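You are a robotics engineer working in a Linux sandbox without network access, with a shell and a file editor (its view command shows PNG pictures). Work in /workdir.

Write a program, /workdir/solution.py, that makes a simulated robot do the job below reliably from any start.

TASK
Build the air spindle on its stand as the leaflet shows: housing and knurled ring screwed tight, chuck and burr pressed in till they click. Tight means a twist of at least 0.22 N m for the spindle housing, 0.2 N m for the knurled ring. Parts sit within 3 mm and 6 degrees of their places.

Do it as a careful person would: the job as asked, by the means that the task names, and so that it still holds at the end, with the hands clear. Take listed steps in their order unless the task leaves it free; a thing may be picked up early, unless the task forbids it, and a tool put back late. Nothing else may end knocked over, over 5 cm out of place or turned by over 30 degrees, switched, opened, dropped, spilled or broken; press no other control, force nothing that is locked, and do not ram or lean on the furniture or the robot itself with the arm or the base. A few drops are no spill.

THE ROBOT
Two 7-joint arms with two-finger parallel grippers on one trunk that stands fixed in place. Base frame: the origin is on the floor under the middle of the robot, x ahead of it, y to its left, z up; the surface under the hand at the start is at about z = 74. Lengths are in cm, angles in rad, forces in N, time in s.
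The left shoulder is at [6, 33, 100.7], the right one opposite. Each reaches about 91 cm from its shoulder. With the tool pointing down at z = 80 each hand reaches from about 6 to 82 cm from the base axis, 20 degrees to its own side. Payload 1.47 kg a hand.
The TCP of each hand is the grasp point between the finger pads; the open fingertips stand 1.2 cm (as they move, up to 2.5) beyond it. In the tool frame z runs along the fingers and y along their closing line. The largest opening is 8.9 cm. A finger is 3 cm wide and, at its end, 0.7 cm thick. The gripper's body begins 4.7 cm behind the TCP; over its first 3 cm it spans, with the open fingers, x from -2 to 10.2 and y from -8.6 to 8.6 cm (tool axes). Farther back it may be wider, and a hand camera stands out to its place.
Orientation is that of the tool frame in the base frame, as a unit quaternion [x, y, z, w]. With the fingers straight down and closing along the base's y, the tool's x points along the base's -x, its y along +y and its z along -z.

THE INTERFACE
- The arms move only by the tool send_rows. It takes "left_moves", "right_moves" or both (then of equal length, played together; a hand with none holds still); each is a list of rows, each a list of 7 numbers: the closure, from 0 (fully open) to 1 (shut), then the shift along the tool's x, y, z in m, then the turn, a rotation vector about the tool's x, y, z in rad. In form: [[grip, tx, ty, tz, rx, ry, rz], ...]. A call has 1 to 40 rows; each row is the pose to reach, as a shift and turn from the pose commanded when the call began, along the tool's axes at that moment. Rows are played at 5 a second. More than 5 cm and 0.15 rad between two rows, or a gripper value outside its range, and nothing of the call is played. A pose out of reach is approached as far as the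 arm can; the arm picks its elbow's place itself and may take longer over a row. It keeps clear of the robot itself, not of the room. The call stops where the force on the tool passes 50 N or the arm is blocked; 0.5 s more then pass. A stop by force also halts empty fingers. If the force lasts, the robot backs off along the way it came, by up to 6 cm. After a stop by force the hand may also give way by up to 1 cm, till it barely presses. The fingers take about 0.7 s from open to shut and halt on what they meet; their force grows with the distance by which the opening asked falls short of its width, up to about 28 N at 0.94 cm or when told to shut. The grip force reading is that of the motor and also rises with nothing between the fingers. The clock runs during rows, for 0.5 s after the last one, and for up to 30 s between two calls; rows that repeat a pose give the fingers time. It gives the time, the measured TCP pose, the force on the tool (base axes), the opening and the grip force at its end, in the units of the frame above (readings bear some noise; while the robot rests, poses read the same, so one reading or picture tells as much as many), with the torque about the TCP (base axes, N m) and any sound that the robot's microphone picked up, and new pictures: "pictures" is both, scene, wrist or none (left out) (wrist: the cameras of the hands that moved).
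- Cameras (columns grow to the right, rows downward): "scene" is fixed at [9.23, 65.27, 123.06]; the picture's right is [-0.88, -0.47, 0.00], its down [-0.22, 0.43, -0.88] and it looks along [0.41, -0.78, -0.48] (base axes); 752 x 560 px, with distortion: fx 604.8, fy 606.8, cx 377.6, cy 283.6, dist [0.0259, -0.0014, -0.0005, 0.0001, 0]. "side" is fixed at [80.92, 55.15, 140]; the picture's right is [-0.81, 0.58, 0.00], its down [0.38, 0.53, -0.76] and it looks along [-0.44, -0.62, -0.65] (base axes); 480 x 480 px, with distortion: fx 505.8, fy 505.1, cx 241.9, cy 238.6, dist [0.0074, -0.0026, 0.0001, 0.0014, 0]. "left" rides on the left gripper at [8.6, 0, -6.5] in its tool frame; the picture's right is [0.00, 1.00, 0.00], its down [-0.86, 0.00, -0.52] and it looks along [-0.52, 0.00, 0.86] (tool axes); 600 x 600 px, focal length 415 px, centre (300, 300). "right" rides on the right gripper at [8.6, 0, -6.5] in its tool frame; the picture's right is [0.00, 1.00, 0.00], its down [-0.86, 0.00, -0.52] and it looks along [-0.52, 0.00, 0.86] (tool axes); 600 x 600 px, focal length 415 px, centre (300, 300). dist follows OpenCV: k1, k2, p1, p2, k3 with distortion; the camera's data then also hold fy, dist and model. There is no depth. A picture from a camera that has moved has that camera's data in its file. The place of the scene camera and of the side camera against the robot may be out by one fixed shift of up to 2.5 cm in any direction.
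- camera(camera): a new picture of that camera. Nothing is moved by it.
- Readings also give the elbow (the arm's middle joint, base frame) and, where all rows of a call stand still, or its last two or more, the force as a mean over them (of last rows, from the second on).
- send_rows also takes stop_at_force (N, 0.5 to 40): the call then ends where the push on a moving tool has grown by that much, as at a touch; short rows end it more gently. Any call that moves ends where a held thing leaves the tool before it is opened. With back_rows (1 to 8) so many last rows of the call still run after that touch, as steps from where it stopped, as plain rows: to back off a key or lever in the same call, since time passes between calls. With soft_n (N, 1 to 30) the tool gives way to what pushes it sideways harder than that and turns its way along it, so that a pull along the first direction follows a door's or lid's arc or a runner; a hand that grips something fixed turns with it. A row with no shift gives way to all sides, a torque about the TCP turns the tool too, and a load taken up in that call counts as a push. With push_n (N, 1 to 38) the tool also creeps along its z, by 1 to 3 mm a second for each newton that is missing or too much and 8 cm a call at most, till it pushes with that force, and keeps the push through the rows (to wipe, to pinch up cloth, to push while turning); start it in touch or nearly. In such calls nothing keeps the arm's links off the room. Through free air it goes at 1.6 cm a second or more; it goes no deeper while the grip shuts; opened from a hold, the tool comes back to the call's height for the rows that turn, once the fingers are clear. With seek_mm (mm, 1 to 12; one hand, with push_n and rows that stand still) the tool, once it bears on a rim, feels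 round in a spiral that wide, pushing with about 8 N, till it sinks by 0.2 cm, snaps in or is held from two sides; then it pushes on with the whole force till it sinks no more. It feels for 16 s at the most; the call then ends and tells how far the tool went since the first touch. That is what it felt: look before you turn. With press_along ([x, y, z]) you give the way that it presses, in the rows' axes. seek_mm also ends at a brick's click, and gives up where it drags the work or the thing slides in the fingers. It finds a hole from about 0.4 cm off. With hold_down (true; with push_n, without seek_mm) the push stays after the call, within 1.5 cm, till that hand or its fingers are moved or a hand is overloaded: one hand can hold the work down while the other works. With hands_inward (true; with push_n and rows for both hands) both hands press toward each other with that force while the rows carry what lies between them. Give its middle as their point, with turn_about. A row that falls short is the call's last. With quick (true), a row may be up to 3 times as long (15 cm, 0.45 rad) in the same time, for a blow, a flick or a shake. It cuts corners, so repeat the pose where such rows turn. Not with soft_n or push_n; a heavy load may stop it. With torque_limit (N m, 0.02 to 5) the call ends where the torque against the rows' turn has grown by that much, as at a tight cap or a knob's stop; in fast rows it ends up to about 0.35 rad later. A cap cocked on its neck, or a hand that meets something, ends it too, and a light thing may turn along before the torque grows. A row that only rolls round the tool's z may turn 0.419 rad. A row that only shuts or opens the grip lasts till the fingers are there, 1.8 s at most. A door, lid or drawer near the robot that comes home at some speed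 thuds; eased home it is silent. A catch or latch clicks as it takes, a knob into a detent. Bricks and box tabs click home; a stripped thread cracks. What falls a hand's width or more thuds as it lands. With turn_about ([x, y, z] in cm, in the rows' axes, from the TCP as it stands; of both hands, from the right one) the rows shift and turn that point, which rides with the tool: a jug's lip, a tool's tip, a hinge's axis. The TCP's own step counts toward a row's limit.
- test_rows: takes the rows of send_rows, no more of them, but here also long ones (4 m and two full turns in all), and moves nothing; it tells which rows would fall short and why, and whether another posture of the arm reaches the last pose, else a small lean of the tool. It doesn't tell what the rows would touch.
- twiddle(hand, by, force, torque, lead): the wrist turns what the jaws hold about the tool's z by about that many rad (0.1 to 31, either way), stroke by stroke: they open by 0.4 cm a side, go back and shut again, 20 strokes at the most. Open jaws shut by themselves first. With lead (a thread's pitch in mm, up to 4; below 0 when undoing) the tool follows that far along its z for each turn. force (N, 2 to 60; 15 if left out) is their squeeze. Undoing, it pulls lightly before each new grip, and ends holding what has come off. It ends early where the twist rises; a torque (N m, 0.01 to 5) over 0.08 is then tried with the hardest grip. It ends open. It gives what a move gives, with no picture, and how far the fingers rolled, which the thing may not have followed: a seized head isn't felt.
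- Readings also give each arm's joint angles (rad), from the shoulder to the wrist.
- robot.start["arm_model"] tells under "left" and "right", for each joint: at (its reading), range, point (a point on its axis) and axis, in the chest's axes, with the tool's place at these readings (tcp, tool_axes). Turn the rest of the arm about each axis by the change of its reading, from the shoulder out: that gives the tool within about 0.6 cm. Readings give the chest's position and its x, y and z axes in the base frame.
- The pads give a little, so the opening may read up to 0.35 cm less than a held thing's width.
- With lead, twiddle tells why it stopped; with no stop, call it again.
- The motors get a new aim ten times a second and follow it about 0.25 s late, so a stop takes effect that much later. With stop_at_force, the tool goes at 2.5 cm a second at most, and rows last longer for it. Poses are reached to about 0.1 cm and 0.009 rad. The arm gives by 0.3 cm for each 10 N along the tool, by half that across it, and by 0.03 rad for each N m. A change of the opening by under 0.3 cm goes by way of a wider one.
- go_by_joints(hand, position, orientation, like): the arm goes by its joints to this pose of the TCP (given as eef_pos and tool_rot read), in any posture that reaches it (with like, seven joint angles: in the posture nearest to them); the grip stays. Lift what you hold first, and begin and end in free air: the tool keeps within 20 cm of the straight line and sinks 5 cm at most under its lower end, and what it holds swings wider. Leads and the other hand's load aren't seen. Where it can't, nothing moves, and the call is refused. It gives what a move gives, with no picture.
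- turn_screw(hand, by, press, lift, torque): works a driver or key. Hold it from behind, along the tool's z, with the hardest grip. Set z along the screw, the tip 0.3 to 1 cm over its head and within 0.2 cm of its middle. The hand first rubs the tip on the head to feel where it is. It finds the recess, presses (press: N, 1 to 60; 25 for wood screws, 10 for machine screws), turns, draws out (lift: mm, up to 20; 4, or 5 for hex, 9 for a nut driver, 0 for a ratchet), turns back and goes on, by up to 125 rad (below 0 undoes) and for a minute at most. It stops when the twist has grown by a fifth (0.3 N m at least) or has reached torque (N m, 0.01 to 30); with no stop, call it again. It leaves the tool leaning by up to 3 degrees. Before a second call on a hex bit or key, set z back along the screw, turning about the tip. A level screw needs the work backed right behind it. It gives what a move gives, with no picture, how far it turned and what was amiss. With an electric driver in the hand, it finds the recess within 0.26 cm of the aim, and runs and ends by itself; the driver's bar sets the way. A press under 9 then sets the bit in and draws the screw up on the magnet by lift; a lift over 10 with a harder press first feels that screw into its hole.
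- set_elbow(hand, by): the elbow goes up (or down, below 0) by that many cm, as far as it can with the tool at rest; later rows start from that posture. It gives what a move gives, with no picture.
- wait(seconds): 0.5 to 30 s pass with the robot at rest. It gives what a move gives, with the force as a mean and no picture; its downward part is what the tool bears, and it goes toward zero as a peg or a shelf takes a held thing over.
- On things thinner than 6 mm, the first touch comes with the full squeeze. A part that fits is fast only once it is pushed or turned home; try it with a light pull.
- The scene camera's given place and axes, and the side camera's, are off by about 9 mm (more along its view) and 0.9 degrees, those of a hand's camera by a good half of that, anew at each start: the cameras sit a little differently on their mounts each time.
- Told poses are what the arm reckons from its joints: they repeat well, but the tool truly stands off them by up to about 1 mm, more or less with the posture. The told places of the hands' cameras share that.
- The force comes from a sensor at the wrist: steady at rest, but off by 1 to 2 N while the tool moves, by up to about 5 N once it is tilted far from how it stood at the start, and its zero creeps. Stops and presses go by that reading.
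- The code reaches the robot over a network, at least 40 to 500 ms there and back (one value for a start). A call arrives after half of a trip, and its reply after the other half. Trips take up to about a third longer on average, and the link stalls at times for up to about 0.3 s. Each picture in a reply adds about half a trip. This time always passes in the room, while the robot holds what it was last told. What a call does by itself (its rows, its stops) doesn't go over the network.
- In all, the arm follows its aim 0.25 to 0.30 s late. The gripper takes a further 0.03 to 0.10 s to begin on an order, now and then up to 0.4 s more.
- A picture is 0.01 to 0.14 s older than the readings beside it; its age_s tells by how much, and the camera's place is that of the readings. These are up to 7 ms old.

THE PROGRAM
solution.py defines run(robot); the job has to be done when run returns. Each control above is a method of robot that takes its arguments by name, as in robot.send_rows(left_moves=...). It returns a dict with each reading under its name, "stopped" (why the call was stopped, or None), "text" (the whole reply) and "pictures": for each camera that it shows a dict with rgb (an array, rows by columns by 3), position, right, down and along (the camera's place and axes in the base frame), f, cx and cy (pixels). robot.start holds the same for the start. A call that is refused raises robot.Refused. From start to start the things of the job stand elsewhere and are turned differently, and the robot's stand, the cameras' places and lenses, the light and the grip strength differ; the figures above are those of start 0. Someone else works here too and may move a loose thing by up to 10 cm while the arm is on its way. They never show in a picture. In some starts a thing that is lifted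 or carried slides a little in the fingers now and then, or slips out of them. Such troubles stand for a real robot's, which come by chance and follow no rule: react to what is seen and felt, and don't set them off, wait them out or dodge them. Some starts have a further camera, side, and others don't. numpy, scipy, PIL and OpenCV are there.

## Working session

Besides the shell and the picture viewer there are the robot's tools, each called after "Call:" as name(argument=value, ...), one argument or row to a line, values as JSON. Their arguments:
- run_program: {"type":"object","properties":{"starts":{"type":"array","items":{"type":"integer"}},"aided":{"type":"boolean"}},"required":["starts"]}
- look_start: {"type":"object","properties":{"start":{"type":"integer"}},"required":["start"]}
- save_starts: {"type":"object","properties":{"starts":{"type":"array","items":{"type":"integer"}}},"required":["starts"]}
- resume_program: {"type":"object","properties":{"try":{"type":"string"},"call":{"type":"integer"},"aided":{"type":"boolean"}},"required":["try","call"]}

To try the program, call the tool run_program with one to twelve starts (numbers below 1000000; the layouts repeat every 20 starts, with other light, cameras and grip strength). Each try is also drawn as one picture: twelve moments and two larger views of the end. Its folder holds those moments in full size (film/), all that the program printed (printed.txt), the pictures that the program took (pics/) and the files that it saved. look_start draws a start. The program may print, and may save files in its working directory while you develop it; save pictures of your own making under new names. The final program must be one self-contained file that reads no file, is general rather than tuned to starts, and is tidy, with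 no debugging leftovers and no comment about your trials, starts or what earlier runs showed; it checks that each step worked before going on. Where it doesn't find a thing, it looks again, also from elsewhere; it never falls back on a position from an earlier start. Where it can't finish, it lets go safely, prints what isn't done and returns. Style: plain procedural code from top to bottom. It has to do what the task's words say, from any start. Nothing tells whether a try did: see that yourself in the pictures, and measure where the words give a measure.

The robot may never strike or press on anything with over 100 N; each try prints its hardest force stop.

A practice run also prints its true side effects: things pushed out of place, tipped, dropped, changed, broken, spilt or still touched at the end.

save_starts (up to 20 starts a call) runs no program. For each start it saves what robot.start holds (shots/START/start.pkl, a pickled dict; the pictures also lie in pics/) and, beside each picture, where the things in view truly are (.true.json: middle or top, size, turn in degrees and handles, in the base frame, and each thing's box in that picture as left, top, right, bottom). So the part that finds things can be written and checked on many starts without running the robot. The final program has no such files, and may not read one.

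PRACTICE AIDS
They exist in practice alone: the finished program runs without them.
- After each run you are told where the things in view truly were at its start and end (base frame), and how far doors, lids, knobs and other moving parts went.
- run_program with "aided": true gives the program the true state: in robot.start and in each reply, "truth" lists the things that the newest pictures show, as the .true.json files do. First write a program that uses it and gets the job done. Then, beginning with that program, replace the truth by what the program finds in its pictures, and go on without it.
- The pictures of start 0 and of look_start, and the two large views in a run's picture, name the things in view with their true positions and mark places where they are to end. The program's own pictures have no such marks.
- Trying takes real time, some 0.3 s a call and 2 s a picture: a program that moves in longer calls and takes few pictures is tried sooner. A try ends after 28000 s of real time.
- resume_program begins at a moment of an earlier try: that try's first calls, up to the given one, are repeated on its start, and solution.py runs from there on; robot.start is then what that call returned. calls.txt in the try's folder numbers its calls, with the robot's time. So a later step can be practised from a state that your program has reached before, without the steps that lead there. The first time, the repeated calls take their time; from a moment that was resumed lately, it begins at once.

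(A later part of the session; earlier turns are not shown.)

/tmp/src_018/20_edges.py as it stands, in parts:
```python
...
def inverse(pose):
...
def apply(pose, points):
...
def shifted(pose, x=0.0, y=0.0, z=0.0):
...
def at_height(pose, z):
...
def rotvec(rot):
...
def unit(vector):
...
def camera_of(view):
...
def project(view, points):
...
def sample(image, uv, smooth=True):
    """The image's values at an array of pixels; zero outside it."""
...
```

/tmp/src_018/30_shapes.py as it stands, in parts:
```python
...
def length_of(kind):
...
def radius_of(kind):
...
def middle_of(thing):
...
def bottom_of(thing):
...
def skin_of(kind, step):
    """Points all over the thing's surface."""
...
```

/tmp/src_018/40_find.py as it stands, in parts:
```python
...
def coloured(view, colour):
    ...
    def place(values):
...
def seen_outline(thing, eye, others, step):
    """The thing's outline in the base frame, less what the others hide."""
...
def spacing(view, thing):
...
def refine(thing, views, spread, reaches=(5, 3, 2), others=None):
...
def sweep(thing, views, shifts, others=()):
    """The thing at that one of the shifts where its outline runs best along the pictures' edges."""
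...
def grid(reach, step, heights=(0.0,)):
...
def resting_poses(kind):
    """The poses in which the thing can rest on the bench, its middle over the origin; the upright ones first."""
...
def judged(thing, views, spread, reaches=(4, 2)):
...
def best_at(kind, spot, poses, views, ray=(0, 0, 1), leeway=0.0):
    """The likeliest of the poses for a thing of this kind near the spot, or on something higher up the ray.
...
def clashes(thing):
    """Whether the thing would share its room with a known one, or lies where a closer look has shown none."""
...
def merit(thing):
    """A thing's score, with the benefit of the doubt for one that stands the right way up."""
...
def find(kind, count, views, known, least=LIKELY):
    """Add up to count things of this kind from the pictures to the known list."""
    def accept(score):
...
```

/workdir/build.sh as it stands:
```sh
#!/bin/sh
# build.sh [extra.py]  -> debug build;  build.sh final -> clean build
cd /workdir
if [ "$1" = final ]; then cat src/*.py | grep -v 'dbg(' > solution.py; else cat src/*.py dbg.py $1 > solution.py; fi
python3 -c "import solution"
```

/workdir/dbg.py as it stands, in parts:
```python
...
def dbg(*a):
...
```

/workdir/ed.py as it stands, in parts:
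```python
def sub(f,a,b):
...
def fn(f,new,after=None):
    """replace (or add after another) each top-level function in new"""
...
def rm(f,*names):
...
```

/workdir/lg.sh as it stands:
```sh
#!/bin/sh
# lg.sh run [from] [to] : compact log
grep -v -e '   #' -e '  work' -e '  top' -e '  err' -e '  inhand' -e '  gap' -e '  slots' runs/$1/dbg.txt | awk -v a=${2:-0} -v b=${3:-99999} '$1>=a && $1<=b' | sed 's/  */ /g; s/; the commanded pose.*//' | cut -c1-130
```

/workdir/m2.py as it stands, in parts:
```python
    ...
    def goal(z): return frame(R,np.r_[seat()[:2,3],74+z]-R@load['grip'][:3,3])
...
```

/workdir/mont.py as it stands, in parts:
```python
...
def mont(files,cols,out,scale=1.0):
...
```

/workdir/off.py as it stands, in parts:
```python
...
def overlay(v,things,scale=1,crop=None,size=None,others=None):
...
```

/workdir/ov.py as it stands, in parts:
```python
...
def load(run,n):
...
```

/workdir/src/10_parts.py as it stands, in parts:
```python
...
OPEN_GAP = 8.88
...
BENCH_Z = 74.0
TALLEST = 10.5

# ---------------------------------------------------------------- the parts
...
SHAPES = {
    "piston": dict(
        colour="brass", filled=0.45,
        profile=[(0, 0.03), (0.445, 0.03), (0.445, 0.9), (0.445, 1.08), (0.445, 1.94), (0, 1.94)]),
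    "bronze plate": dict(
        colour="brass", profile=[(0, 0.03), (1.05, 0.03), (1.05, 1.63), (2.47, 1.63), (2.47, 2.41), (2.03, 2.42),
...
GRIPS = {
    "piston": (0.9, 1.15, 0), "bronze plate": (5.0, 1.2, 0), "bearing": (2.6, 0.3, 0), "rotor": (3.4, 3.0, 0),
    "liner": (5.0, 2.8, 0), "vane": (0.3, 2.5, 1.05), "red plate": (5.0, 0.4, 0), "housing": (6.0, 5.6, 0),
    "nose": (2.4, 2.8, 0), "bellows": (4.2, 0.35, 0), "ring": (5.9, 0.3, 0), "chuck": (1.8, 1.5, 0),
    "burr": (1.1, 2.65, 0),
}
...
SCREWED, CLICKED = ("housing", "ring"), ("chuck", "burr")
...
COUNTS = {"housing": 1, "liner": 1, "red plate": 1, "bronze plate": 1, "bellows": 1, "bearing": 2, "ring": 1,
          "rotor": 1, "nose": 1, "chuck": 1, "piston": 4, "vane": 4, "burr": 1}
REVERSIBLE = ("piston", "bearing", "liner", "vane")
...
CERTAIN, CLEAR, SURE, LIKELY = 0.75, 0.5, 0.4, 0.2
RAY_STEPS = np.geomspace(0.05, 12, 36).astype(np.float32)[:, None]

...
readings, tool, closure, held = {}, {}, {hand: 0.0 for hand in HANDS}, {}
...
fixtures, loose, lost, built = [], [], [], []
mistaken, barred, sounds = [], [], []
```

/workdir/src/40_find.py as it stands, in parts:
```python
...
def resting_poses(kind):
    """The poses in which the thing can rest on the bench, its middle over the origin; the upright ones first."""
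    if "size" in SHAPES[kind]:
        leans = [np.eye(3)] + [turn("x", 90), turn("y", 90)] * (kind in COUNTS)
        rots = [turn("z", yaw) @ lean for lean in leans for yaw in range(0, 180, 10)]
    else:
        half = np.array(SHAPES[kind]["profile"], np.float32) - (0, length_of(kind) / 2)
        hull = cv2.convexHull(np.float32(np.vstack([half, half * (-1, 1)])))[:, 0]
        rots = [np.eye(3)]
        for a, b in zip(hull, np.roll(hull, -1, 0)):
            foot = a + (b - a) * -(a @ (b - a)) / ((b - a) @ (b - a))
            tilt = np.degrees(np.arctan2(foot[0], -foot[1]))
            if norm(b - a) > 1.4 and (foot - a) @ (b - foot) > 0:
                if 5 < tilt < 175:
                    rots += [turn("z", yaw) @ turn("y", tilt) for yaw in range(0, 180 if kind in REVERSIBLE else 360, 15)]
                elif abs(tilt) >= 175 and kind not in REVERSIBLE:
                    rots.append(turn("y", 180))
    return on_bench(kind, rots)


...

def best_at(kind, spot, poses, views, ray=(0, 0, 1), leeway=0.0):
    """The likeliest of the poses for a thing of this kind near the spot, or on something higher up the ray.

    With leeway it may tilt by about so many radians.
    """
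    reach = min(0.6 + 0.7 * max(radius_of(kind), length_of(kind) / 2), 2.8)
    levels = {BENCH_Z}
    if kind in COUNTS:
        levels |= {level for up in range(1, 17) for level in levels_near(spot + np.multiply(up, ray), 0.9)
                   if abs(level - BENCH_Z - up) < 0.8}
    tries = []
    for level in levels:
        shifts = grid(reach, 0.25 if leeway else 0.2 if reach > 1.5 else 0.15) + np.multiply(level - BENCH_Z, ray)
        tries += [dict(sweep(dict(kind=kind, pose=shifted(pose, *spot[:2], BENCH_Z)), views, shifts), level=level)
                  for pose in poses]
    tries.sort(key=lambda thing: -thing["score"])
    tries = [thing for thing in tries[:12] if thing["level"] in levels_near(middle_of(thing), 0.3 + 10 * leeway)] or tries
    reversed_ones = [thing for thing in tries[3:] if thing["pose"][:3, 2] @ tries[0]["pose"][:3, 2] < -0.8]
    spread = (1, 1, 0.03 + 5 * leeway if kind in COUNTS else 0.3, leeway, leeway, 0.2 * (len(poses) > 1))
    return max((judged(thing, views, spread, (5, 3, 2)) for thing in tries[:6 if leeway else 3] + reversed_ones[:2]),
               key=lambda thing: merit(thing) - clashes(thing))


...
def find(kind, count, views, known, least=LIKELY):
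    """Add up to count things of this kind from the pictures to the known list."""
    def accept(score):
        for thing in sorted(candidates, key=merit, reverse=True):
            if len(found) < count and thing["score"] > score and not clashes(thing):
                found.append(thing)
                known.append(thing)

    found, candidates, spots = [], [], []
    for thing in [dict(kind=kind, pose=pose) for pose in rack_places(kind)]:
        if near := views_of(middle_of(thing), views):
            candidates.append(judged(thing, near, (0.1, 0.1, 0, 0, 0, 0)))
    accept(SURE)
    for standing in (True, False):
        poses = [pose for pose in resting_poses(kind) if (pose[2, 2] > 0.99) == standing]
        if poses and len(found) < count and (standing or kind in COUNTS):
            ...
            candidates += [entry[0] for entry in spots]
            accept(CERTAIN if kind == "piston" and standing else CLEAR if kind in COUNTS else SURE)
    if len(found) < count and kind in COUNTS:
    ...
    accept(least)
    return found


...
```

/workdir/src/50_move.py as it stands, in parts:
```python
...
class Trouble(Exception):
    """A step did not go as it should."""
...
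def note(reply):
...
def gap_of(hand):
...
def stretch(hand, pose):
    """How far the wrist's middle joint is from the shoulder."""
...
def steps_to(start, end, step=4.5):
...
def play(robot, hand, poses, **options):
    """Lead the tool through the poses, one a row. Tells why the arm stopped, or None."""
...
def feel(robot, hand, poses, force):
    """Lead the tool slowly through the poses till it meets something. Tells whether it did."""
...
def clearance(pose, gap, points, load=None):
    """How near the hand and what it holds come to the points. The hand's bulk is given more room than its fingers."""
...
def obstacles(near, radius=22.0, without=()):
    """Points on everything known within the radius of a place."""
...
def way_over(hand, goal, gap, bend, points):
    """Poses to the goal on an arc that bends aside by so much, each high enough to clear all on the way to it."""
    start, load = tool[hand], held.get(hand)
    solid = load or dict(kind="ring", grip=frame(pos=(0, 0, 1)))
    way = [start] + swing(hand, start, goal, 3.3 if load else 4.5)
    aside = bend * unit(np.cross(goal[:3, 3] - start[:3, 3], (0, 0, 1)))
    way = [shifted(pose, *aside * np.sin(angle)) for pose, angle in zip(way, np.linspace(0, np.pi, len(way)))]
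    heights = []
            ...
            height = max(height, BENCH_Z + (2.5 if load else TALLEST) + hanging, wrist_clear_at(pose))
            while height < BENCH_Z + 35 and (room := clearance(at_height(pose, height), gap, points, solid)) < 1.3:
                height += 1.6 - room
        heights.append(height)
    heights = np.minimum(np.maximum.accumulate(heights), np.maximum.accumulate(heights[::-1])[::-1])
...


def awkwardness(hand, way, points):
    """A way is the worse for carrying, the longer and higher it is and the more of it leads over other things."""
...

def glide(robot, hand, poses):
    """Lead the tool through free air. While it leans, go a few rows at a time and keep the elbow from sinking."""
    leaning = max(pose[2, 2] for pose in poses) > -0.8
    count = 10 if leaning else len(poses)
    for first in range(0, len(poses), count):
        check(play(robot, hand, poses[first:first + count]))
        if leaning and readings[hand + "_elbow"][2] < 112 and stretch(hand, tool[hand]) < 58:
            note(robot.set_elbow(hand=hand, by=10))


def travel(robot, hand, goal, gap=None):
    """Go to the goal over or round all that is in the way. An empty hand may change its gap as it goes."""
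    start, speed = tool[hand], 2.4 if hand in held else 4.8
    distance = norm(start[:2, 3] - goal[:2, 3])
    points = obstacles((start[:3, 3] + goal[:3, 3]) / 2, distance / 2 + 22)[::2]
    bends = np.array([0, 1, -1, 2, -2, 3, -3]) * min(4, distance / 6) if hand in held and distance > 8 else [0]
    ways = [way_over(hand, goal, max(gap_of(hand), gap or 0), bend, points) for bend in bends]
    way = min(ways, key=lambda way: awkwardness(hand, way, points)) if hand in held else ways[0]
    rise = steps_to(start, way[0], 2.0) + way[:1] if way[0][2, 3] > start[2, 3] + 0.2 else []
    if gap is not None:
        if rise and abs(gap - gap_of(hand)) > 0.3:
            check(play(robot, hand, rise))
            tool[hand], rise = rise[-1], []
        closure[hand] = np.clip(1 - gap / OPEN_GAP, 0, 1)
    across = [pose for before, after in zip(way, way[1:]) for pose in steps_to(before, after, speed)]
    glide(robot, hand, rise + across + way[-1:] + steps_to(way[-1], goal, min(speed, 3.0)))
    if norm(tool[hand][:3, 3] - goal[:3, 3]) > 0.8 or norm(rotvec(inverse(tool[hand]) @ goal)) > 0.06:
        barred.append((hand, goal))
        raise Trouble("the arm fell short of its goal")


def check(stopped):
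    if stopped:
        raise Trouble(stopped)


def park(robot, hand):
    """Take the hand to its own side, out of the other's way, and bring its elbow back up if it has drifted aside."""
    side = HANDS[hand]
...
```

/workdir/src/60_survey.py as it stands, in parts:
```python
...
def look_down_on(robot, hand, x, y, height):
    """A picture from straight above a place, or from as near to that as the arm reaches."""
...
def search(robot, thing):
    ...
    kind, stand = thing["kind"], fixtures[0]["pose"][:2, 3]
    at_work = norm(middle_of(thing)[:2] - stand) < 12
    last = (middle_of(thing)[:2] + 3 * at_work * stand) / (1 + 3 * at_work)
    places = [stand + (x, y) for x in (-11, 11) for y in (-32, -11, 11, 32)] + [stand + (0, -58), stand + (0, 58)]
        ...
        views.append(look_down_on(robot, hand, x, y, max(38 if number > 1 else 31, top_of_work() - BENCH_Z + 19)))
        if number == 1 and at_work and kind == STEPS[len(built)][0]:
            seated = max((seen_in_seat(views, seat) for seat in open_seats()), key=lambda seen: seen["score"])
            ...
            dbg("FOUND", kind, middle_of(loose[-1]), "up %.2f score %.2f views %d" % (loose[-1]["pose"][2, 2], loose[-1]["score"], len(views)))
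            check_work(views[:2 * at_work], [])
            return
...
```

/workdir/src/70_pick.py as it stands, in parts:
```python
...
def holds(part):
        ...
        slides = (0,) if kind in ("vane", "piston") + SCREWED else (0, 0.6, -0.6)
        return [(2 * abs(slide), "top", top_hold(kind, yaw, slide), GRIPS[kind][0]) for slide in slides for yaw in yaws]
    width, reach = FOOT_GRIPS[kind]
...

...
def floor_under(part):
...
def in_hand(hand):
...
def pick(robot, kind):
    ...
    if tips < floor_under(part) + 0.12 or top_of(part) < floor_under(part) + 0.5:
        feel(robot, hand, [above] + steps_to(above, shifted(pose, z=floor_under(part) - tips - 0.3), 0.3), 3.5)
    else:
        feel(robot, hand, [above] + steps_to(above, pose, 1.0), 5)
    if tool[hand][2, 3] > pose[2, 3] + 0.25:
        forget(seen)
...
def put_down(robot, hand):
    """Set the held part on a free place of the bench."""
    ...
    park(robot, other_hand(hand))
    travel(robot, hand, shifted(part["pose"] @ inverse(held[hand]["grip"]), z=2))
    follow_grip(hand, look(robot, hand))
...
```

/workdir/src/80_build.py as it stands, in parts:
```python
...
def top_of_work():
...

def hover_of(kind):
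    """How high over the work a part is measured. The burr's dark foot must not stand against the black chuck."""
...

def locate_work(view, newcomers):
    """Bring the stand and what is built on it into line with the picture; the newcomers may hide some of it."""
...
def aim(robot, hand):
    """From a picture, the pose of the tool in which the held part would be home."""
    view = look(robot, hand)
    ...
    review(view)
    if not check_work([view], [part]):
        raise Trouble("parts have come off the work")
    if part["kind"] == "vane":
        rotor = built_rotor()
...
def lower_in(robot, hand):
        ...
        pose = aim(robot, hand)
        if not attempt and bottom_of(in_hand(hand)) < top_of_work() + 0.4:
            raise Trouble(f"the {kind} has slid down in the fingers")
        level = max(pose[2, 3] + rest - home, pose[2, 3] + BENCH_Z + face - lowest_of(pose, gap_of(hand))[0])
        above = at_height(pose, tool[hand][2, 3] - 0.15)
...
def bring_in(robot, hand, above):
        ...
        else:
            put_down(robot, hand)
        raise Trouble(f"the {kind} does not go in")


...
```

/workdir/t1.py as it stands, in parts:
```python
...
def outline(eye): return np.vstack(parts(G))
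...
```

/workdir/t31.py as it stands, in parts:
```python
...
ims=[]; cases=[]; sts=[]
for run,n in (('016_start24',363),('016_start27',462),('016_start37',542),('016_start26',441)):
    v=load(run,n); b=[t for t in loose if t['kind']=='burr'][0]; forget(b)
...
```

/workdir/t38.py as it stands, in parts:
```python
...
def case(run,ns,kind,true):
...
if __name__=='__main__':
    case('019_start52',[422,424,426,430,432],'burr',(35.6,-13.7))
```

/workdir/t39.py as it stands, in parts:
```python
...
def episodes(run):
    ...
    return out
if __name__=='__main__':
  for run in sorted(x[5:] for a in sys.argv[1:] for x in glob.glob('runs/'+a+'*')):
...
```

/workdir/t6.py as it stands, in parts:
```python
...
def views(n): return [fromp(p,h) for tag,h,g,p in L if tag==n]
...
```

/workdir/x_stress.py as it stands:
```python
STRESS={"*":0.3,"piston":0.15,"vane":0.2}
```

```bash
cd /workdir; cat > t40.py <<'EOF'
from t39 import *
import t38
def replay(run,t):
    for kind,ns,first,true in episodes(run):
        if abs(float(first.split()[0])-t)<1:
            vs=[load(run,n) for n in ns]; res=None
            for k in range(2,len(vs)+1):
                f=find(kind,1,vs[:k],loose,LIKELY if k==12 else SURE)
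                if f: res=f[0]; break
            print(run,kind,'views',k,'/',len(vs),None if res is None else '%s up %.2f score %.2f'%(middle_of(res),res['pose'][2,2],res['score']),'true',true)
            return kind,ns,true
if __name__=='__main__':
  for run,t in (('019_start52',942.5),('019_start52',1594),('019_start47',989.7),('016_start37',1343.2),('019_start46',724.7),('016_start36',403.5)):
    kind,ns,true=replay(run,t)
    if kind!='burr': t38.case(run,ns,kind,true[:2])
EOF
python3 t40.py
```

```text
019_start52 burr views 2 / 5 [ 35.66 -13.73  74.49] up 0.08 score 0.70 true [ 35.6  -13.73  74.49]
019_start52 burr views 2 / 12 [54.78 11.29 74.49] up 0.08 score 0.41 true [54.78 11.29 74.48]
019_start47 burr views 2 / 3 [ 52.2  -25.2   74.48] up 0.08 score 0.61 true [ 52.2  -25.2   74.48]
016_start37 burr views 2 / 12 [ 41.12 -15.18  74.49] up 0.08 score 0.72 true [ 40.97 -15.18  74.49]
019_start46 nose views 12 / 12 None true [56.72  6.36 75.43]
== 019_start46 [237, 239, 241, 243, 246, 248, 251, 253, 256, 258, 261, 264]
T [56.6  9.1 76.6] [30, 34] [57.5  6.2 77.3] sh 0.20 sc 0.10  [57.6  6.9 75.4] sh 0.23 sc 0.10 
T [55.9  7.3 76.6] [30, 34] [57.5  6.  77.3] sh 0.19 sc 0.09  [58.8  7.4 75.4] sh 0.23 sc 0.10 
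T [56.7  6.7 76.6] [30, 34] [57.5  5.8 77.3] sh 0.16 sc 0.08  [54.6  7.1 75.4] sh 0.32 sc 0.09 
016_start36 rotor views 10 / 10 [ 64.89 -19.54  76.25] up 0.22 score 0.51 true [ 64.89 -19.54  76.25]
== 016_start36 [169, 171, 173, 175, 178, 180, 183, 185, 188, 190]
T [ 64.4 -19.6  76.5] [32, 37] [ 62.5 -21.2  77.7] sh 0.12 sc 0.04  [ 63.5 -21.7  75.7] sh 0.23 sc 0.14 
T [ 63.3 -19.1  76.5] [32, 37] [ 60.7 -17.2  77.7] sh 0.25 sc 0.02 X [ 63.5 -21.7  75.7] sh 0.24 sc 0.15 
```

```bash
cd /workdir; ./lg.sh 019_start46 660 800 | head -12; rm -f v/a.png; python3 ov.py 4 350 019_start46:237 019_start46:239 019_start46:268 016_start36:171
```

```text
 724.7 TROUBLE the nose is nowhere to be seen
 739.1 SEEN nose ['-0.00/0.11', '0.49/0.09']
```

View /workdir/v/a.png

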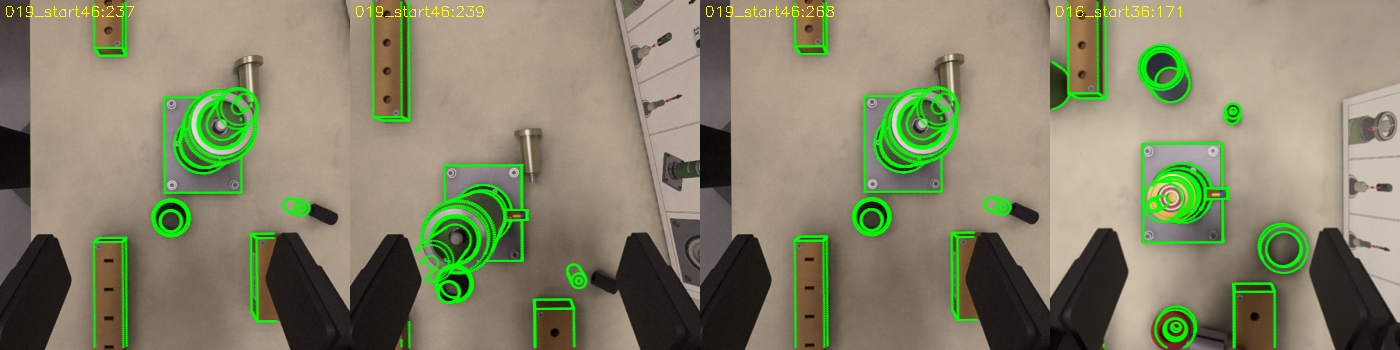

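```bash
cd /workdir; grep -e "FOUND nose" -e "PICK nose" -e "DROPPED nose" runs/019_start46/dbg.txt; cat > t41.py <<'EOF'
from ov import *
vs=[load('019_start46',n) for n in (237,239)]
kind='nose'; poses=[p for p in resting_poses(kind) if p[2,2]<.99]
print(len(poses),sorted({round(p[2,2],2) for p in poses}))
ims=[]
for V in (vs[:1],vs[1:],vs):
    t=best_at(kind,np.array([56.7,6.7,76.6]),poses,V); print(middle_of(t),t['pose'][:3,2],t['share'],t['score'],clashes(t))
    ims+=[overlay(V[-1],[t],crop=30,size=350)]
mont(ims,3,'v/a.png')
EOF
rm -f v/a.png; python3 t41.py
```

```text
 598.8 PICK nose right seen [ 54.33 -30.04  73.97] [0.02 0.1  0.  ] up 1.00 score 0.73 share 0.73
 611.6 DROPPED nose [50.55 -1.21 94.91]
 845.6 FOUND nose [56.72  6.36 75.43] up -0.12 score 0.37 views 12
 857.4 PICK nose left seen [56.35  9.57 75.82] [ 0.16 -0.04  0.  ] up -0.12 score 0.61 share 0.62
 878.9 PICK nose left seen [55.62 15.15 75.82] [-0.52 -0.13  0.  ] up -0.12 score 0.63 share 0.63
24 [np.float64(-0.12)]
[56.54  6.33 75.43] [ 0.09 -0.99 -0.12] 0.7481481481481481 0.7464439382434827 False
[58.77  7.73 75.43] [ 0.99 -0.   -0.12] 0.31297709923664124 0.13632134923562736 False
[54.61  7.12 75.43] [ 0.49  0.87 -0.12] 0.32036545829649277 0.09169048477983428 False
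```

View /workdir/v/a.png

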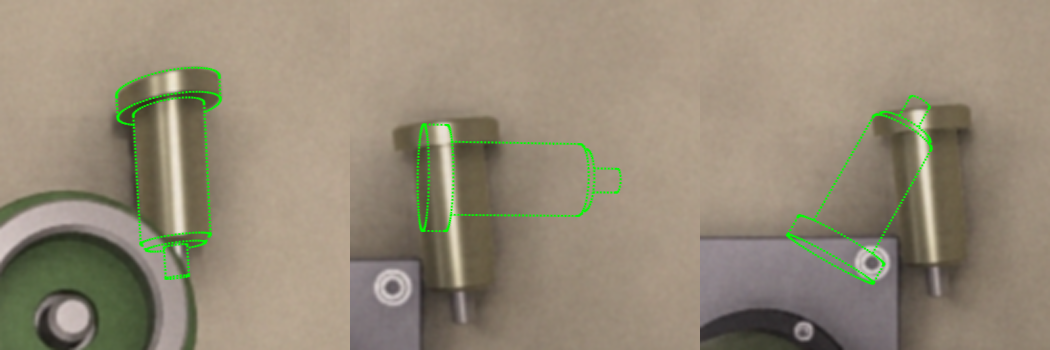

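```bash
cd /workdir; cat >> t41.py <<'EOF'
spot=np.array([56.7,6.7,76.6])
for V in (vs[1:],vs):
  tries=[]
  for level in (74,75.2):
    shifts=grid(2.8,.2)+(0,0,level-74)
    tries+=[dict(sweep(dict(kind=kind,pose=shifted(p,*spot[:2],BENCH_Z)),V,shifts),level=level) for p in poses]
  tries.sort(key=lambda t:-t['score'])
  for t in tries[:8]:
    j=judged(t,V,(1,1,.03,0,0,.2),(5,3,2)); print(t['level'],middle_of(t),t['pose'][:2,2],'%.2f'%t['score'],'->',middle_of(j),j['pose'][:2,2],'%.2f %.2f'%(j['share'],j['score']),clashes(j))
  print()
EOF
python3 t41.py | tail -19
```

```text
[54.61  7.12 75.43] [ 0.49  0.87 -0.12] 0.32036545829649277 0.09169048477983428 False
75.2 [54.1   6.3  76.63] [-0.99  0.  ] 0.19 -> [54.03  6.16 76.63] [-0.99 -0.  ] 0.22 0.09 False
74 [53.9   6.3  75.43] [-0.99  0.  ] 0.19 -> [54.01  6.23 75.43] [-0.99 -0.03] 0.21 0.07 False
74 [53.9   6.9  75.43] [-0.96 -0.26] 0.18 -> [53.83  6.64 75.43] [-0.95 -0.29] 0.17 0.05 False
75.2 [53.9   6.7  76.63] [-0.96 -0.26] 0.18 -> [53.8   6.51 76.63] [-0.95 -0.29] 0.17 0.05 False
75.2 [58.9   5.3  76.63] [0.99 0.  ] 0.15 -> [58.94  5.42 76.63] [0.99 0.03] 0.27 0.12 False
74 [58.9   7.7  75.43] [0.99 0.  ] 0.15 -> [58.77  7.73 75.43] [ 0.99 -0.  ] 0.31 0.14 False
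74 [58.7   7.7  75.43] [0.96 0.26] 0.14 -> [58.75  7.55 75.43] [0.98 0.17] 0.31 0.13 False
75.2 [58.7   7.7  76.63] [0.96 0.26] 0.14 -> [58.77  7.33 76.63] [0.98 0.15] 0.31 0.13 False

75.2 [57.3   6.5  76.63] [-0.26  0.96] 0.13 -> [57.28  6.49 76.63] [-0.24  0.96] 0.23 0.10 False
74 [53.9   6.3  75.43] [-0.99  0.  ] 0.12 -> [54.    6.2  75.43] [-0.99  0.  ] 0.19 0.08 False
74 [54.7   7.1  75.43] [0.5  0.86] 0.12 -> [54.61  7.12 75.43] [0.49 0.87] 0.32 0.09 False
74 [58.5   7.9  75.43] [0.96 0.26] 0.12 -> [58.61  7.99 75.43] [0.96 0.24] 0.19 0.08 False
75.2 [58.9   5.9  76.63] [0.99 0.  ] 0.12 -> [58.87  5.9  76.63] [0.99 0.01] 0.24 0.10 False
74 [59.3   6.1  75.43] [0.99 0.  ] 0.12 -> [59.33  6.21 75.43] [0.99 0.01] 0.17 0.06 False
75.2 [58.7   7.5  76.63] [0.96 0.26] 0.12 -> [58.74  7.39 76.63] [0.98 0.18] 0.26 0.11 False
75.2 [54.5   5.7  76.63] [0.5  0.86] 0.11 -> [54.59  5.7  76.63] [0.46 0.88] 0.23 0.05 False
```

```bash
cd /workdir; cat > /tmp/e4.py <<'EOF'
import sys; sys.path.insert(0,'/workdir')
from ed import *
sub('40','''        rots = [np.eye(3)]
        for a, b''','''        rots, yaws = [np.eye(3)], range(0, 180 if kind in REVERSIBLE else 360, 15 if length_of(kind) < 4 else 6)
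        for a, b''')
sub('40','''for yaw in range(0, 180 if kind in REVERSIBLE else 360, 15)]''','''for yaw in yaws]''')
EOF
python3 /tmp/e4.py; python3 t41.py | head -12; time python3 t40.py
```

```text
60 [np.float64(-0.12)]
[57.5   7.08 75.43] [-0.3   0.95 -0.12] 0.30952380952380953 0.12128348343249545 False
[54.01  6.23 75.43] [-0.99 -0.03 -0.12] 0.2076923076923077 0.0721188623644151 False
[58.74  7.77 75.43] [ 0.98  0.17 -0.12] 0.24393078512396693 0.10337657274038019 False
74 [53.9   6.3  75.43] [-0.99 -0.1 ] 0.24 -> [53.95  6.26 75.43] [-0.99 -0.09] 0.17 0.05 False
75.2 [53.9   6.3  76.63] [-0.99 -0.1 ] 0.24 -> [53.93  6.22 76.63] [-0.99 -0.08] 0.18 0.06 False
74 [53.9   6.5  75.43] [-0.97 -0.21] 0.21 -> [54.06  6.32 75.43] [-0.97 -0.22] 0.18 0.06 False
75.2 [53.9   6.3  76.63] [-0.97 -0.21] 0.20 -> [54.    6.35 76.63] [-0.98 -0.18] 0.21 0.08 False
75.2 [54.1   6.3  76.63] [-0.99  0.  ] 0.19 -> [54.03  6.16 76.63] [-0.99 -0.  ] 0.22 0.09 False
74 [53.9   6.3  75.43] [-0.99  0.  ] 0.19 -> [54.01  6.23 75.43] [-0.99 -0.03] 0.21 0.07 False
74 [53.9   6.9  75.43] [-0.94 -0.31] 0.17 -> [53.76  6.91 75.43] [-0.94 -0.32] 0.20 0.06 False
75.2 [53.9   6.7  76.63] [-0.94 -0.31] 0.17 -> [53.77  6.65 76.63] [-0.94 -0.33] 0.23 0.07 False
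019_start52 burr views 2 / 5 [ 35.69 -13.78  74.49] up 0.08 score 0.68 true [ 35.6  -13.73  74.49]
019_start52 burr views 2 / 12 [54.78 11.29 74.49] up 0.08 score 0.41 true [54.78 11.29 74.48]
019_start47 burr views 2 / 3 [ 52.22 -25.2   74.48] up 0.08 score 0.62 true [ 52.2  -25.2   74.48]
016_start37 burr views 2 / 12 [ 41.12 -15.18  74.49] up 0.08 score 0.72 true [ 40.97 -15.18  74.49]
019_start46 nose views 6 / 12 [56.54  6.32 75.43] up -0.12 score 0.64 true [56.72  6.36 75.43]
== 019_start46 [237, 239, 241, 243, 246, 248, 251, 253, 256, 258, 261, 264]
T [56.6  9.1 76.6] [30, 34] [57.5  6.2 77.3] sh 0.20 sc 0.10  [56.5  6.3 75.4] sh 0.64 sc 0.64 
T [55.9  7.3 76.6] [30, 34] [57.5  6.  77.3] sh 0.19 sc 0.09  [58.8  7.5 75.4] sh 0.24 sc 0.11 
T [56.7  6.7 76.6] [30, 34] [57.5  5.8 77.3] sh 0.16 sc 0.08  [56.5  6.3 75.4] sh 0.64 sc 0.64 
016_start36 rotor views 8 / 10 [ 64.89 -19.54  76.25] up 0.22 score 0.51 true [ 64.89 -19.54  76.25]
== 016_start36 [169, 171, 173, 175, 178, 180, 183, 185, 188, 190]
T [ 64.4 -19.6  76.5] [32, 37] [ 62.5 -21.2  77.7] sh 0.12 sc 0.04  [ 62.2 -21.6  75.7] sh 0.22 sc 0.13 
T [ 63.3 -19.1  76.5] [32, 37] [ 60.7 -17.2  77.7] sh 0.25 sc 0.02 X [ 60.9 -17.3  76.8] sh 0.23 sc 0.01 
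real	5m1.617s
user	4m59.293s
sys	0m0.647s
```

```bash
cd /workdir; cat > /tmp/e5.py <<'EOF'
import sys; sys.path.insert(0,'/workdir')
from ed import *
sub('40','15 if length_of(kind) < 4 else 6','15 if length_of(kind) < 4 else 10')
fn('40','''def sweep(thing, views, shifts, others=(), by_colour=0.0):
    """The thing at that one of the shifts where its outline runs best along the pictures' edges.

    by_colour is the weight that is given to its colour filling the outline.
    """
    total, shape = np.zeros(len(shifts)), SHAPES[thing["kind"]]
    for view in views:
        points = seen_outline(thing, camera_of(view)[:3, 3], others, spacing(view, thing))
        points = points[::len(points) // 120 + 1]
        if len(points):
            nx, ny = unit(project(view, points[:, :3] + 0.01 * points[:, 3:]) - project(view, points[:, :3])).T
            uv = project(view, points[:, :3] + shifts[:, None])
            along = (sample(view["grain"], uv / 2) * np.stack([ny * ny - nx * nx, -2 * nx * ny], 1)).sum(2)
            total += (along * sample(view["free"], uv, False)).mean(1) / len(views)
        if len(points) and by_colour:
            inner = 0.75 * uv[:, ::3] + 0.25 * uv.mean(1, keepdims=True)
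            filled = sample(coloured(view, shape["colour"]), inner, False).mean(1) / shape.get("filled", 0.6)
            total += by_colour * np.minimum(filled, 1) / len(views)
    return dict(thing, pose=shifted(thing["pose"], *shifts[total.argmax()]), score=total.max())
''')
sub('40','''        tries += [dict(sweep(dict(kind=kind, pose=shifted(pose, *spot[:2], BENCH_Z)), views, shifts), level=level)
                  for pose in poses]''','''        things = [dict(kind=kind, pose=shifted(pose, *spot[:2], BENCH_Z), level=level) for pose in poses]
        tries += [sweep(thing, views, shifts, by_colour=BYC * (kind in COUNTS)) for thing in things]''')
sub('10','RAY_STEPS =','BYC = 0.25\nRAY_STEPS =')
EOF
python3 /tmp/e5.py; python3 t41.py | head -3; sed -n 1,58p src/20_edges.py | grep -A12 "def project"; cat t11.py
```

```text
36 [np.float64(-0.12)]
[56.54  6.33 75.43] [ 0.09 -0.99 -0.12] 0.7481481481481481 0.7464439382434827 False
[58.65  5.41 75.43] [ 0.99  0.02 -0.12] 0.22580645161290322 0.11442229889873656 False
def project(view, points):
from off import *
import off
def one(d):
    T=pickle.load(open(d+'/start.pkl','rb')).get('truth') or []; t0=time.time()
    fixtures.clear(); loose.clear(); bench_tint.clear()
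    for h in HANDS: mount_error[h]=np.zeros(6)
    P=list(map(pic,pics(d)[:6])); T=T+[t for p in P for t in p[4] or []]
    F=[make_view(h,startpic(d,h),8.88) for h in HANDS]
    for v in F: calibrate(v['hand'],[v])
    V=[make_view(h,p,g) for h,g,p,_,_ in P]
    for h in HANDS: calibrate(h,[v for v in F+V if v['hand']==h])
    find_fixtures(V)
    for k,n in COUNTS.items(): find(k,n,V+F,loose)
    out=f'{d[-7:]} {time.time()-t0:.0f}s {len(fixtures)} {len(loose)} '
    for t in fixtures[3:]+loose:
        e=min([norm(middle_of(t)-x['centre']) for x in T if N[x['name']]==t['kind']] or [0])
        if e>.25 or t['score']<.45 or (not upright(t) and t['kind']!='leaflet'): out+=f"{t['kind']}:{t['score']:.2f}/{t.get('share',0):.2f}"+('' if e<=.25 else f" {middle_of(t).round(1)} E={e:.2f}")+('' if upright(t) or t['kind']=='leaflet' else ' TILT%.1f'%t['pose'][2,2])+'; '
    return out
if __name__=='__main__':
    from multiprocessing import Pool
    for o in Pool(2).imap(one,sys.argv[1:]): print(o)
```

```bash
cd /workdir; cat > t42.py <<'EOF'
from ov import *
vs=[load('019_start46',n) for n in (237,239)]
kind='nose'; poses=[p for p in resting_poses(kind) if p[2,2]<.99]
t=best_at(kind,np.array([56.7,6.7,76.6]),poses,vs[:1])
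ims=[]
for v in vs:
    s=sweep(t,[v],grid(.4,.05)); print(s['score'],middle_of(s)-middle_of(t),sweep(t,[v],grid(.4,.05),by_colour=1)['score'],judged(s,[v],(1,1,.03,0,0,.2))['share'],v['edge_floor'])
    ims.append(overlay(v,[s],crop=30,size=300)); w=dict(v,image=np.dstack([coloured(v,'olive')*255]*3).astype(np.float32)); ims.append(overlay(w,[s],crop=30,size=300))
mont(ims,4,'v/a.png')
EOF
rm -f v/a.png; python3 t42.py
```

```text
0.1571463167039584 [-0.05  0.    0.  ] 1.1571463167039584 0.7253521126760564 11.345722
0.10486923436674576 [0.4  0.05 0.  ] 1.1048692343667457 0.5 11.695555
```

View /workdir/v/a.png

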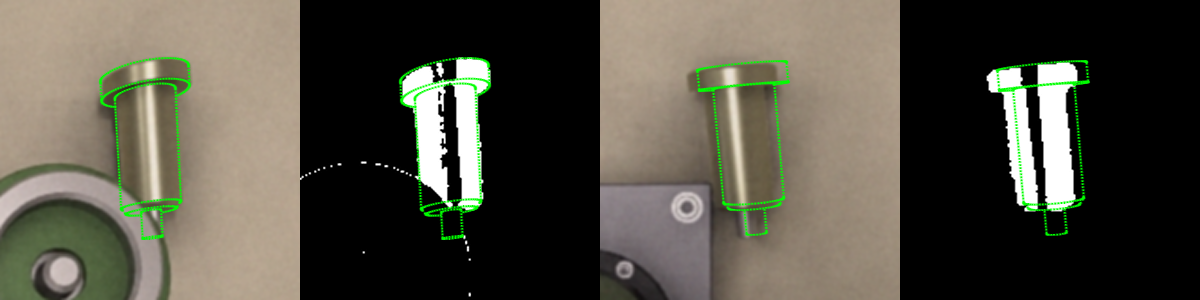

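```bash
cd /workdir; cat > /tmp/e6.py <<'EOF'
import sys; sys.path.insert(0,'/workdir')
from ed import *
fn('40','''def sweep(thing, views, shifts, others=(), by_colour=0.0):
    """The thing at that one of the shifts where its outline runs best along the pictures' edges.

    by_colour is the weight that is given to its colour filling the outline.
    """
    total = np.zeros(len(shifts))
    for view in views:
        points = seen_outline(thing, camera_of(view)[:3, 3], others, spacing(view, thing))
        points = points[::len(points) // 120 + 1]
        if len(points):
            nx, ny = unit(project(view, points[:, :3] + 0.01 * points[:, 3:]) - project(view, points[:, :3])).T
            uv = project(view, points[:, :3] + shifts[:, None])
            along = (sample(view["grain"], uv / 2) * np.stack([ny * ny - nx * nx, -2 * nx * ny], 1)).sum(2)
            total += (along * sample(view["free"], uv, False)).mean(1)
        if by_colour:
            skin = skin_of(thing["kind"], 0.3)
            uv = project(view, apply(thing["pose"], skin[np.arange(40) * 7919 % len(skin)]) + shifts[:, None])
            total += by_colour * sample(coloured(view, SHAPES[thing["kind"]]["colour"]), uv, False).mean(1)
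    return dict(thing, pose=shifted(thing["pose"], *shifts[total.argmax()]), score=total.max() / len(views))
''')
sub('10','BYC = 0.25','BYC = 0.4')
EOF
python3 /tmp/e6.py; python3 t41.py 2>&1| head -4; cat src/30_shapes.py | grep -A22 "def skin_of"; cat > t43.py <<'EOF'
# replay the first two search views of every episode, with and without the colour term
from t39 import *
import off
def one(a):
    run,kind,ns,first=a
    vs=[load(run,n) for n in ns[:2]]; out=[]; keep=list(loose)
    for w in (0,.4):
        off.__dict__['BYC']=w; loose[:]=keep; t0=time.process_time()
        f=find(kind,1,vs,loose,SURE); out.append((f[0] if f else None,time.process_time()-t0))
    d=lambda t:'none' if t is None else '%s up %.2f %.2f'%(middle_of(t).round(1),t['pose'][2,2],t['score'])
    (a,ta),(b,tb)=out
    same=(a is None and b is None) or (a is not None and b is not None and norm(middle_of(a)-middle_of(b))<.2 and abs(a['score']-b['score'])<.06)
    return same,a is None,ta,tb,f'{run} {kind} {ns[0]} ({len(ns)}): {d(a)} | {d(b)}'
if __name__=='__main__':
    J=[(run,k,ns,f) for run in sorted(x[5:] for a in sys.argv[1:] for x in glob.glob('runs/'+a+'*')) for k,ns,f,_ in episodes(run) if 'in seat' not in f]
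    from multiprocessing import Pool
    R=Pool(2).map(one,J,1)
    for r in R:
        if not r[0] or r[1]: print(r[4])
    print(len(R),'cpu',sum(r[2] for r in R),sum(r[3] for r in R))
EOF
timeout 570 python3 t43.py 019
```

```text
36 [np.float64(-0.12)]
[56.54  6.33 75.43] [ 0.09 -0.99 -0.12] 0.762589928057554 0.7599901896664487 False
[56.62  6.33 75.43] [ 0.07 -0.99 -0.12] 0.6187050359712231 0.6187050359712231 False
[56.54  6.32 75.43] [ 0.09 -0.99 -0.12] 0.6820456678135752 0.6808844095823375 False
def skin_of(kind, step):
    """Points all over the thing's surface."""
    shape = SHAPES[kind]
    if "size" in shape:
        low, high = bounds(kind)
        grid = np.stack(np.meshgrid(*[np.linspace(a, b, int(np.ceil((b - a) / step)) + 1)
                                      for a, b in zip(low, high)]), -1).reshape(-1, 3)
        return grid[~inside(kind, grid)]
    corners = np.array(shape["profile"], float)
    rings = [point for a, b in zip(corners, np.roll(corners, -1, 0)) if a[0] + b[0] > 0
             for point in np.linspace(a, b, int(np.ceil(norm(b - a) / step)), endpoint=False)]
    return np.vstack([circle(radius, z, step=step)[:, :3] for radius, z in rings])


def lumps_of(kind):
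    """Convex lumps, as clouds of points, that together cover the thing."""
    profile = SHAPES[kind].get("profile")
    if profile is None:
        return [box_corners(*bounds(kind))]
    return [np.vstack([circle(*a, step=0.5), circle(*b, step=0.5)])[:, :3]
            for a, b in zip(profile, profile[1:]) if b[1] - a[1] > 0.15]


019_start45 piston 44 (2): [34.4 -5.3 74.4] up 0.00 0.90 | [35.2 -5.3 74.9] up 1.00 0.51
019_start45 piston 103 (2): [34.4  1.2 74.4] up -0.00 0.89 | [34.2  0.7 74.9] up 1.00 0.57
019_start45 vane 276 (2): [ 38.  -21.6  75.9] up 1.00 0.50 | [ 37.9 -21.6  75.9] up 1.00 0.63
019_start46 nose 237 (12): none | [56.5  6.3 75.4] up -0.12 0.67
019_start52 burr 422 (5): [ 35.7 -13.7  74.5] up 0.08 0.70 | [ 34.6 -14.1  76.5] up 1.00 0.64
019_start58 housing 258 (3): none | none
019_start61 piston 71 (2): [37.7  5.7 74.4] up 0.00 0.92 | [37.7  6.2 75. ] up 0.97 0.56
52 cpu 108.117484815 117.803325398
```

```bash
cd /workdir; cat > /tmp/e7.py <<'EOF'
import sys; sys.path.insert(0,'/workdir')
from ed import *
sub('40','''def best_at(kind, spot, poses, views, ray=(0, 0, 1), leeway=0.0):''','''def best_at(kind, spot, poses, views, ray=(0, 0, 1), leeway=0.0, by_colour=0.0):''')
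sub('40','by_colour=BYC * (kind in COUNTS))','by_colour=by_colour)')
sub('40','''    return max((judged(thing, views, spread, (5, 3, 2)) for thing in tries[:6 if leeway else 3] + reversed_ones[:2]),
               key=lambda thing: merit(thing) - clashes(thing))
''','''    fits = [judged(thing, views, spread, (5, 3, 2)) for thing in tries[:6 if leeway else 3] + reversed_ones[:2]]
    lying = [pose for pose in poses if pose[2, 2] < 0.99]
    if lying and BYC and not by_colour and max(thing["score"] for thing in fits) < CLEAR:
        fits.append(best_at(kind, spot, lying, views, ray, leeway, 0.4))
    return max(fits, key=lambda thing: merit(thing) - clashes(thing))
''')
sub('40','''accept(CERTAIN if kind == "piston" and standing else''','''accept(CERTAIN if standing and radius_of(kind) < 0.6 else''')
EOF
python3 /tmp/e7.py; grep -A3 "def radius_of" src/30_shapes.py; timeout 570 python3 t43.py 019 016
```

```text
def radius_of(kind):
    return bounds(kind)[1][0]


016_start22 bellows 261 (3): none | none
016_start24 burr 444 (3): none | none
016_start32 bronze plate 121 (3): none | none
016_start36 rotor 169 (10): none | none
016_start36 vane 271 (12): none | none
016_start37 vane 274 (12): none | none
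016_start39 chuck 586 (2): [24.4 -2.9 74.7] up -0.11 0.56 | [24.3 -2.8 74.9] up 0.01 0.55
019_start46 nose 237 (12): none | [56.5  6.3 75.4] up -0.12 0.67
019_start58 housing 258 (3): none | none
127 cpu 321.4690602319999 511.4037476240003
```

```bash
cd /workdir; cat > /tmp/e8.py <<'EOF'
import sys; sys.path.insert(0,'/workdir')
from ed import *
sub('40','lying and BYC and not','lying and not'); sub('10','BYC = 0.4\n','')
sub('40','''            skin = skin_of(thing["kind"], 0.3)
            uv = project(view, apply(thing["pose"], skin[np.arange(40) * 7919 % len(skin)]) + shifts[:, None])
''','''            scattered = np.random.default_rng(0).choice(skin_of(thing["kind"], 0.3), 40)
            uv = project(view, apply(thing["pose"], scattered) + shifts[:, None])
''')
rm('80','hover_of')
fn('50','''def headroom(kind):
    """How high over other things a part is carried: it must clear them even if it slides down to the fingertips."""
    width, height, _ = GRIPS[kind]
    _, y, z = skin_of(kind, 0.3).T
    return max(PASSING_ROOM, z[np.abs(y) > width / 2 - 0.3].max() - height + 0.6)
''',after='lowest_of')
sub('10','TALLEST = 10.5\n','TALLEST, PASSING_ROOM = 10.5, 1.3\n')
sub('50','''    start, load = tool[hand], held.get(hand)
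''','''    start, load = tool[hand], held.get(hand)
    if load and load["style"] == "top":
        load = dict(load, grip=shifted(load["grip"], z=headroom(load["kind"]) - PASSING_ROOM))
''')
sub('50','''            while height < BENCH_Z + 35 and (room := clearance(at_height(pose, height), gap, points, solid)) < 1.3:
                height += 1.6 - room
''','''            while (lack := PASSING_ROOM - clearance(at_height(pose, height), gap, points, solid)) > 0 \\
                    and height < BENCH_Z + 35:
                height += lack + 0.3
''')
fn('50','''def glide(robot, hand, poses):
    """Lead the tool through free air. While it leans, go a few rows at a time and keep the elbow from sinking."""
    leaning = max(pose[2, 2] for pose in poses) > -0.8
    count = 10 if leaning else len(poses)
    for first in range(0, len(poses), count):
        if stopped := play(robot, hand, poses[first:first + count]):
            return stopped
        if leaning and readings[hand + "_elbow"][2] < 112 and stretch(hand, tool[hand]) < 58:
            note(robot.set_elbow(hand=hand, by=10))
    return None


def travel(robot, hand, goal, gap=None):
    """Go to the goal over or round all that is in the way. An empty hand may change its gap as it goes."""
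    start, speed = tool[hand], 2.4 if hand in held else 4.8
    distance = norm(start[:2, 3] - goal[:2, 3])
    points = obstacles((start[:3, 3] + goal[:3, 3]) / 2, distance / 2 + 22)[::2]
    bends = np.array([0, 1, -1, 2, -2, 3, -3]) * min(4, distance / 6) if hand in held and distance > 8 else [0]
    ways = [way_over(hand, goal, max(gap_of(hand), gap or 0), bend, points) for bend in bends]
    way = min(ways, key=lambda way: awkwardness(hand, way, points)) if hand in held else ways[0]
    rise = steps_to(start, way[0], 2.0) + way[:1] if way[0][2, 3] > start[2, 3] + 0.2 else []
    if gap is not None:
        if rise and abs(gap - gap_of(hand)) > 0.3:
            check(play(robot, hand, rise))
            tool[hand], rise = rise[-1], []
        closure[hand] = np.clip(1 - gap / OPEN_GAP, 0, 1)
    across = [pose for before, after in zip(way, way[1:]) for pose in steps_to(before, after, speed)]
    descent = steps_to(way[-1], goal, min(speed, 3.0))
    narrow = min(clearance(pose, gap or gap_of(hand), points) for pose in descent) < 0.7
    stopped = glide(robot, hand, rise + across + way[-1:] + ([] if narrow else descent))
    if narrow and not stopped:
        stopped = play(robot, hand, descent, stop_at_force=8)
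    if hand in held:
        check(stopped)
    if norm(tool[hand][:3, 3] - goal[:3, 3]) > 0.8 or norm(rotvec(inverse(tool[hand]) @ goal)) > 0.06:
        barred.append((hand, goal))
        raise Trouble(stopped or "the arm fell short of its goal")
''')
sub('70','''        feel(robot, hand, [above] + steps_to(above, shifted(pose, z=floor_under(part) - tips - 0.3), 0.3), 3.5)
    else:
        feel(robot, hand, [above] + steps_to(above, pose, 1.0), 5)
''','''        descent, force = steps_to(above, shifted(pose, z=floor_under(part) - tips - 0.3), 0.3), 3.5
    else:
        descent, force = steps_to(above, pose, 1.0), 5
    feel(robot, hand, steps_to(tool[hand], above) + descent, force)
''')
sub('70','''inverse(held[hand]["grip"]), z=2))''','''inverse(held[hand]["grip"]), z=max(2, headroom(part["kind"]))))''')
sub('80','hover_of(kind)','headroom(kind)')
fn('80','''def count_built(views, newcomers):
    """How many parts are still built in, by the topmost one that the pictures show in its place."""
    count = len(built)
    while count and built[count - 1]["kind"] not in SCREWED + CLICKED + ("piston",):
        top = next(thing for thing in reversed(built[:count]) if thing["kind"] != "vane")
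        others = [thing for thing in fixtures + loose + built[:count] + newcomers if thing is not top]
        outlines = [project(view, seen_outline(top, camera_of(view)[:3, 3], others, 0.12)[:, :3]) for view in views]
        shares = [refine(top, [view], (0.2, 0.2, 0.03, 0, 0, 0), (6, 4, 2), others)["share"]
                  for view, outline in zip(views, outlines) if sample(view["free"], outline, False).sum() > 100]
        if max(shares, default=1) > 0.3:
            break
        dbg("GONE", built[count - 1]["kind"], "from the work", shares)
        count -= 1
    return count


def check_work(views):
    """Count as lost the parts that have been knocked off the work."""
    count = count_built(views, [])
    lost.extend(built[count:])
    del built[count:]
''',after='locate_work')
sub('80','''    if not check_work([view], [part]):
        raise Trouble("parts have come off the work")
''','''    if count_built([view], [part]) < len(built):
        return None
''')
sub('80','''in which the held part would be home."""''','''in which the held part would be home; None if the work is amiss."""''')
sub('80','''        if not attempt and bottom_of(in_hand(hand)) < top_of_work() + 0.4:
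            raise Trouble(f"the {kind} has slid down in the fingers")
''','''        if not attempt and bottom_of(in_hand(hand)) < top_of_work() + 0.2:
            raise Trouble(f"the {kind} has slid down in the fingers")
        if pose is None:
            return False
''')
sub('80','''            put_down(robot, hand)
        raise Trouble(f"the {kind} does not go in")''','''            put_down(robot, hand)
            check_work([look_down_on(robot, hand, *fixtures[0]["pose"][:2, 3] + aside, 33) for aside in (-4, 5)])
        raise Trouble(f"the {kind} does not go in")''')
sub('60','check_work(views[:2 * at_work], [])','check_work(views[:2 * at_work])')
sub('60','''    at_work = norm(middle_of(thing)[:2] - stand) < 12
''','''    at_work, at_seat = norm(middle_of(thing)[:2] - stand) < (12, 6.5)
''')
sub('60','number == 1 and at_work and','number == 1 and at_seat and')
EOF
python3 /tmp/e8.py; ./build.sh x_stress.py; grep -n "def check_work" -A6 src/80*; grep -h -B30 "in seat" runs/01[69]*/dbg.txt | grep -e "in seat" -e DROPPED | cut -c1-70
```

```text
81:def check_work(views):
82-    """Count as lost the parts that have been knocked off the work."""
83-    count = count_built(views, [])
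84-    lost.extend(built[count:])
85-    del built[count:]
86-
87-
 214.4 DROPPED bronze plate [52.49 -3.07 85.29]
 227.1 FOUND bronze plate in seat True 0.8028531438415158
 861.9 FOUND vane in seat True 0.4097650338510553
1242.6 FOUND housing in seat False 0.42597092512325546
1158.2 FOUND burr in seat True 0.4511635027556644
1266.4 DROPPED burr [53.13 -2.6  95.41]
1282.6 FOUND burr in seat True 0.5240350877192983
 480.1 DROPPED bearing [45.58 -6.04 91.74]
 488.0 FOUND bearing in seat True 0.9103765399965296
 821.6 DROPPED ring [50.39 -5.81 97.42]
 828.4 FOUND ring in seat False 0.802690084481992
 361.2 DROPPED bearing [55.29 -6.   85.26]
 374.9 FOUND bearing in seat True 0.5816482582837723
 849.4 FOUND vane in seat True 0.30562307567655167
```

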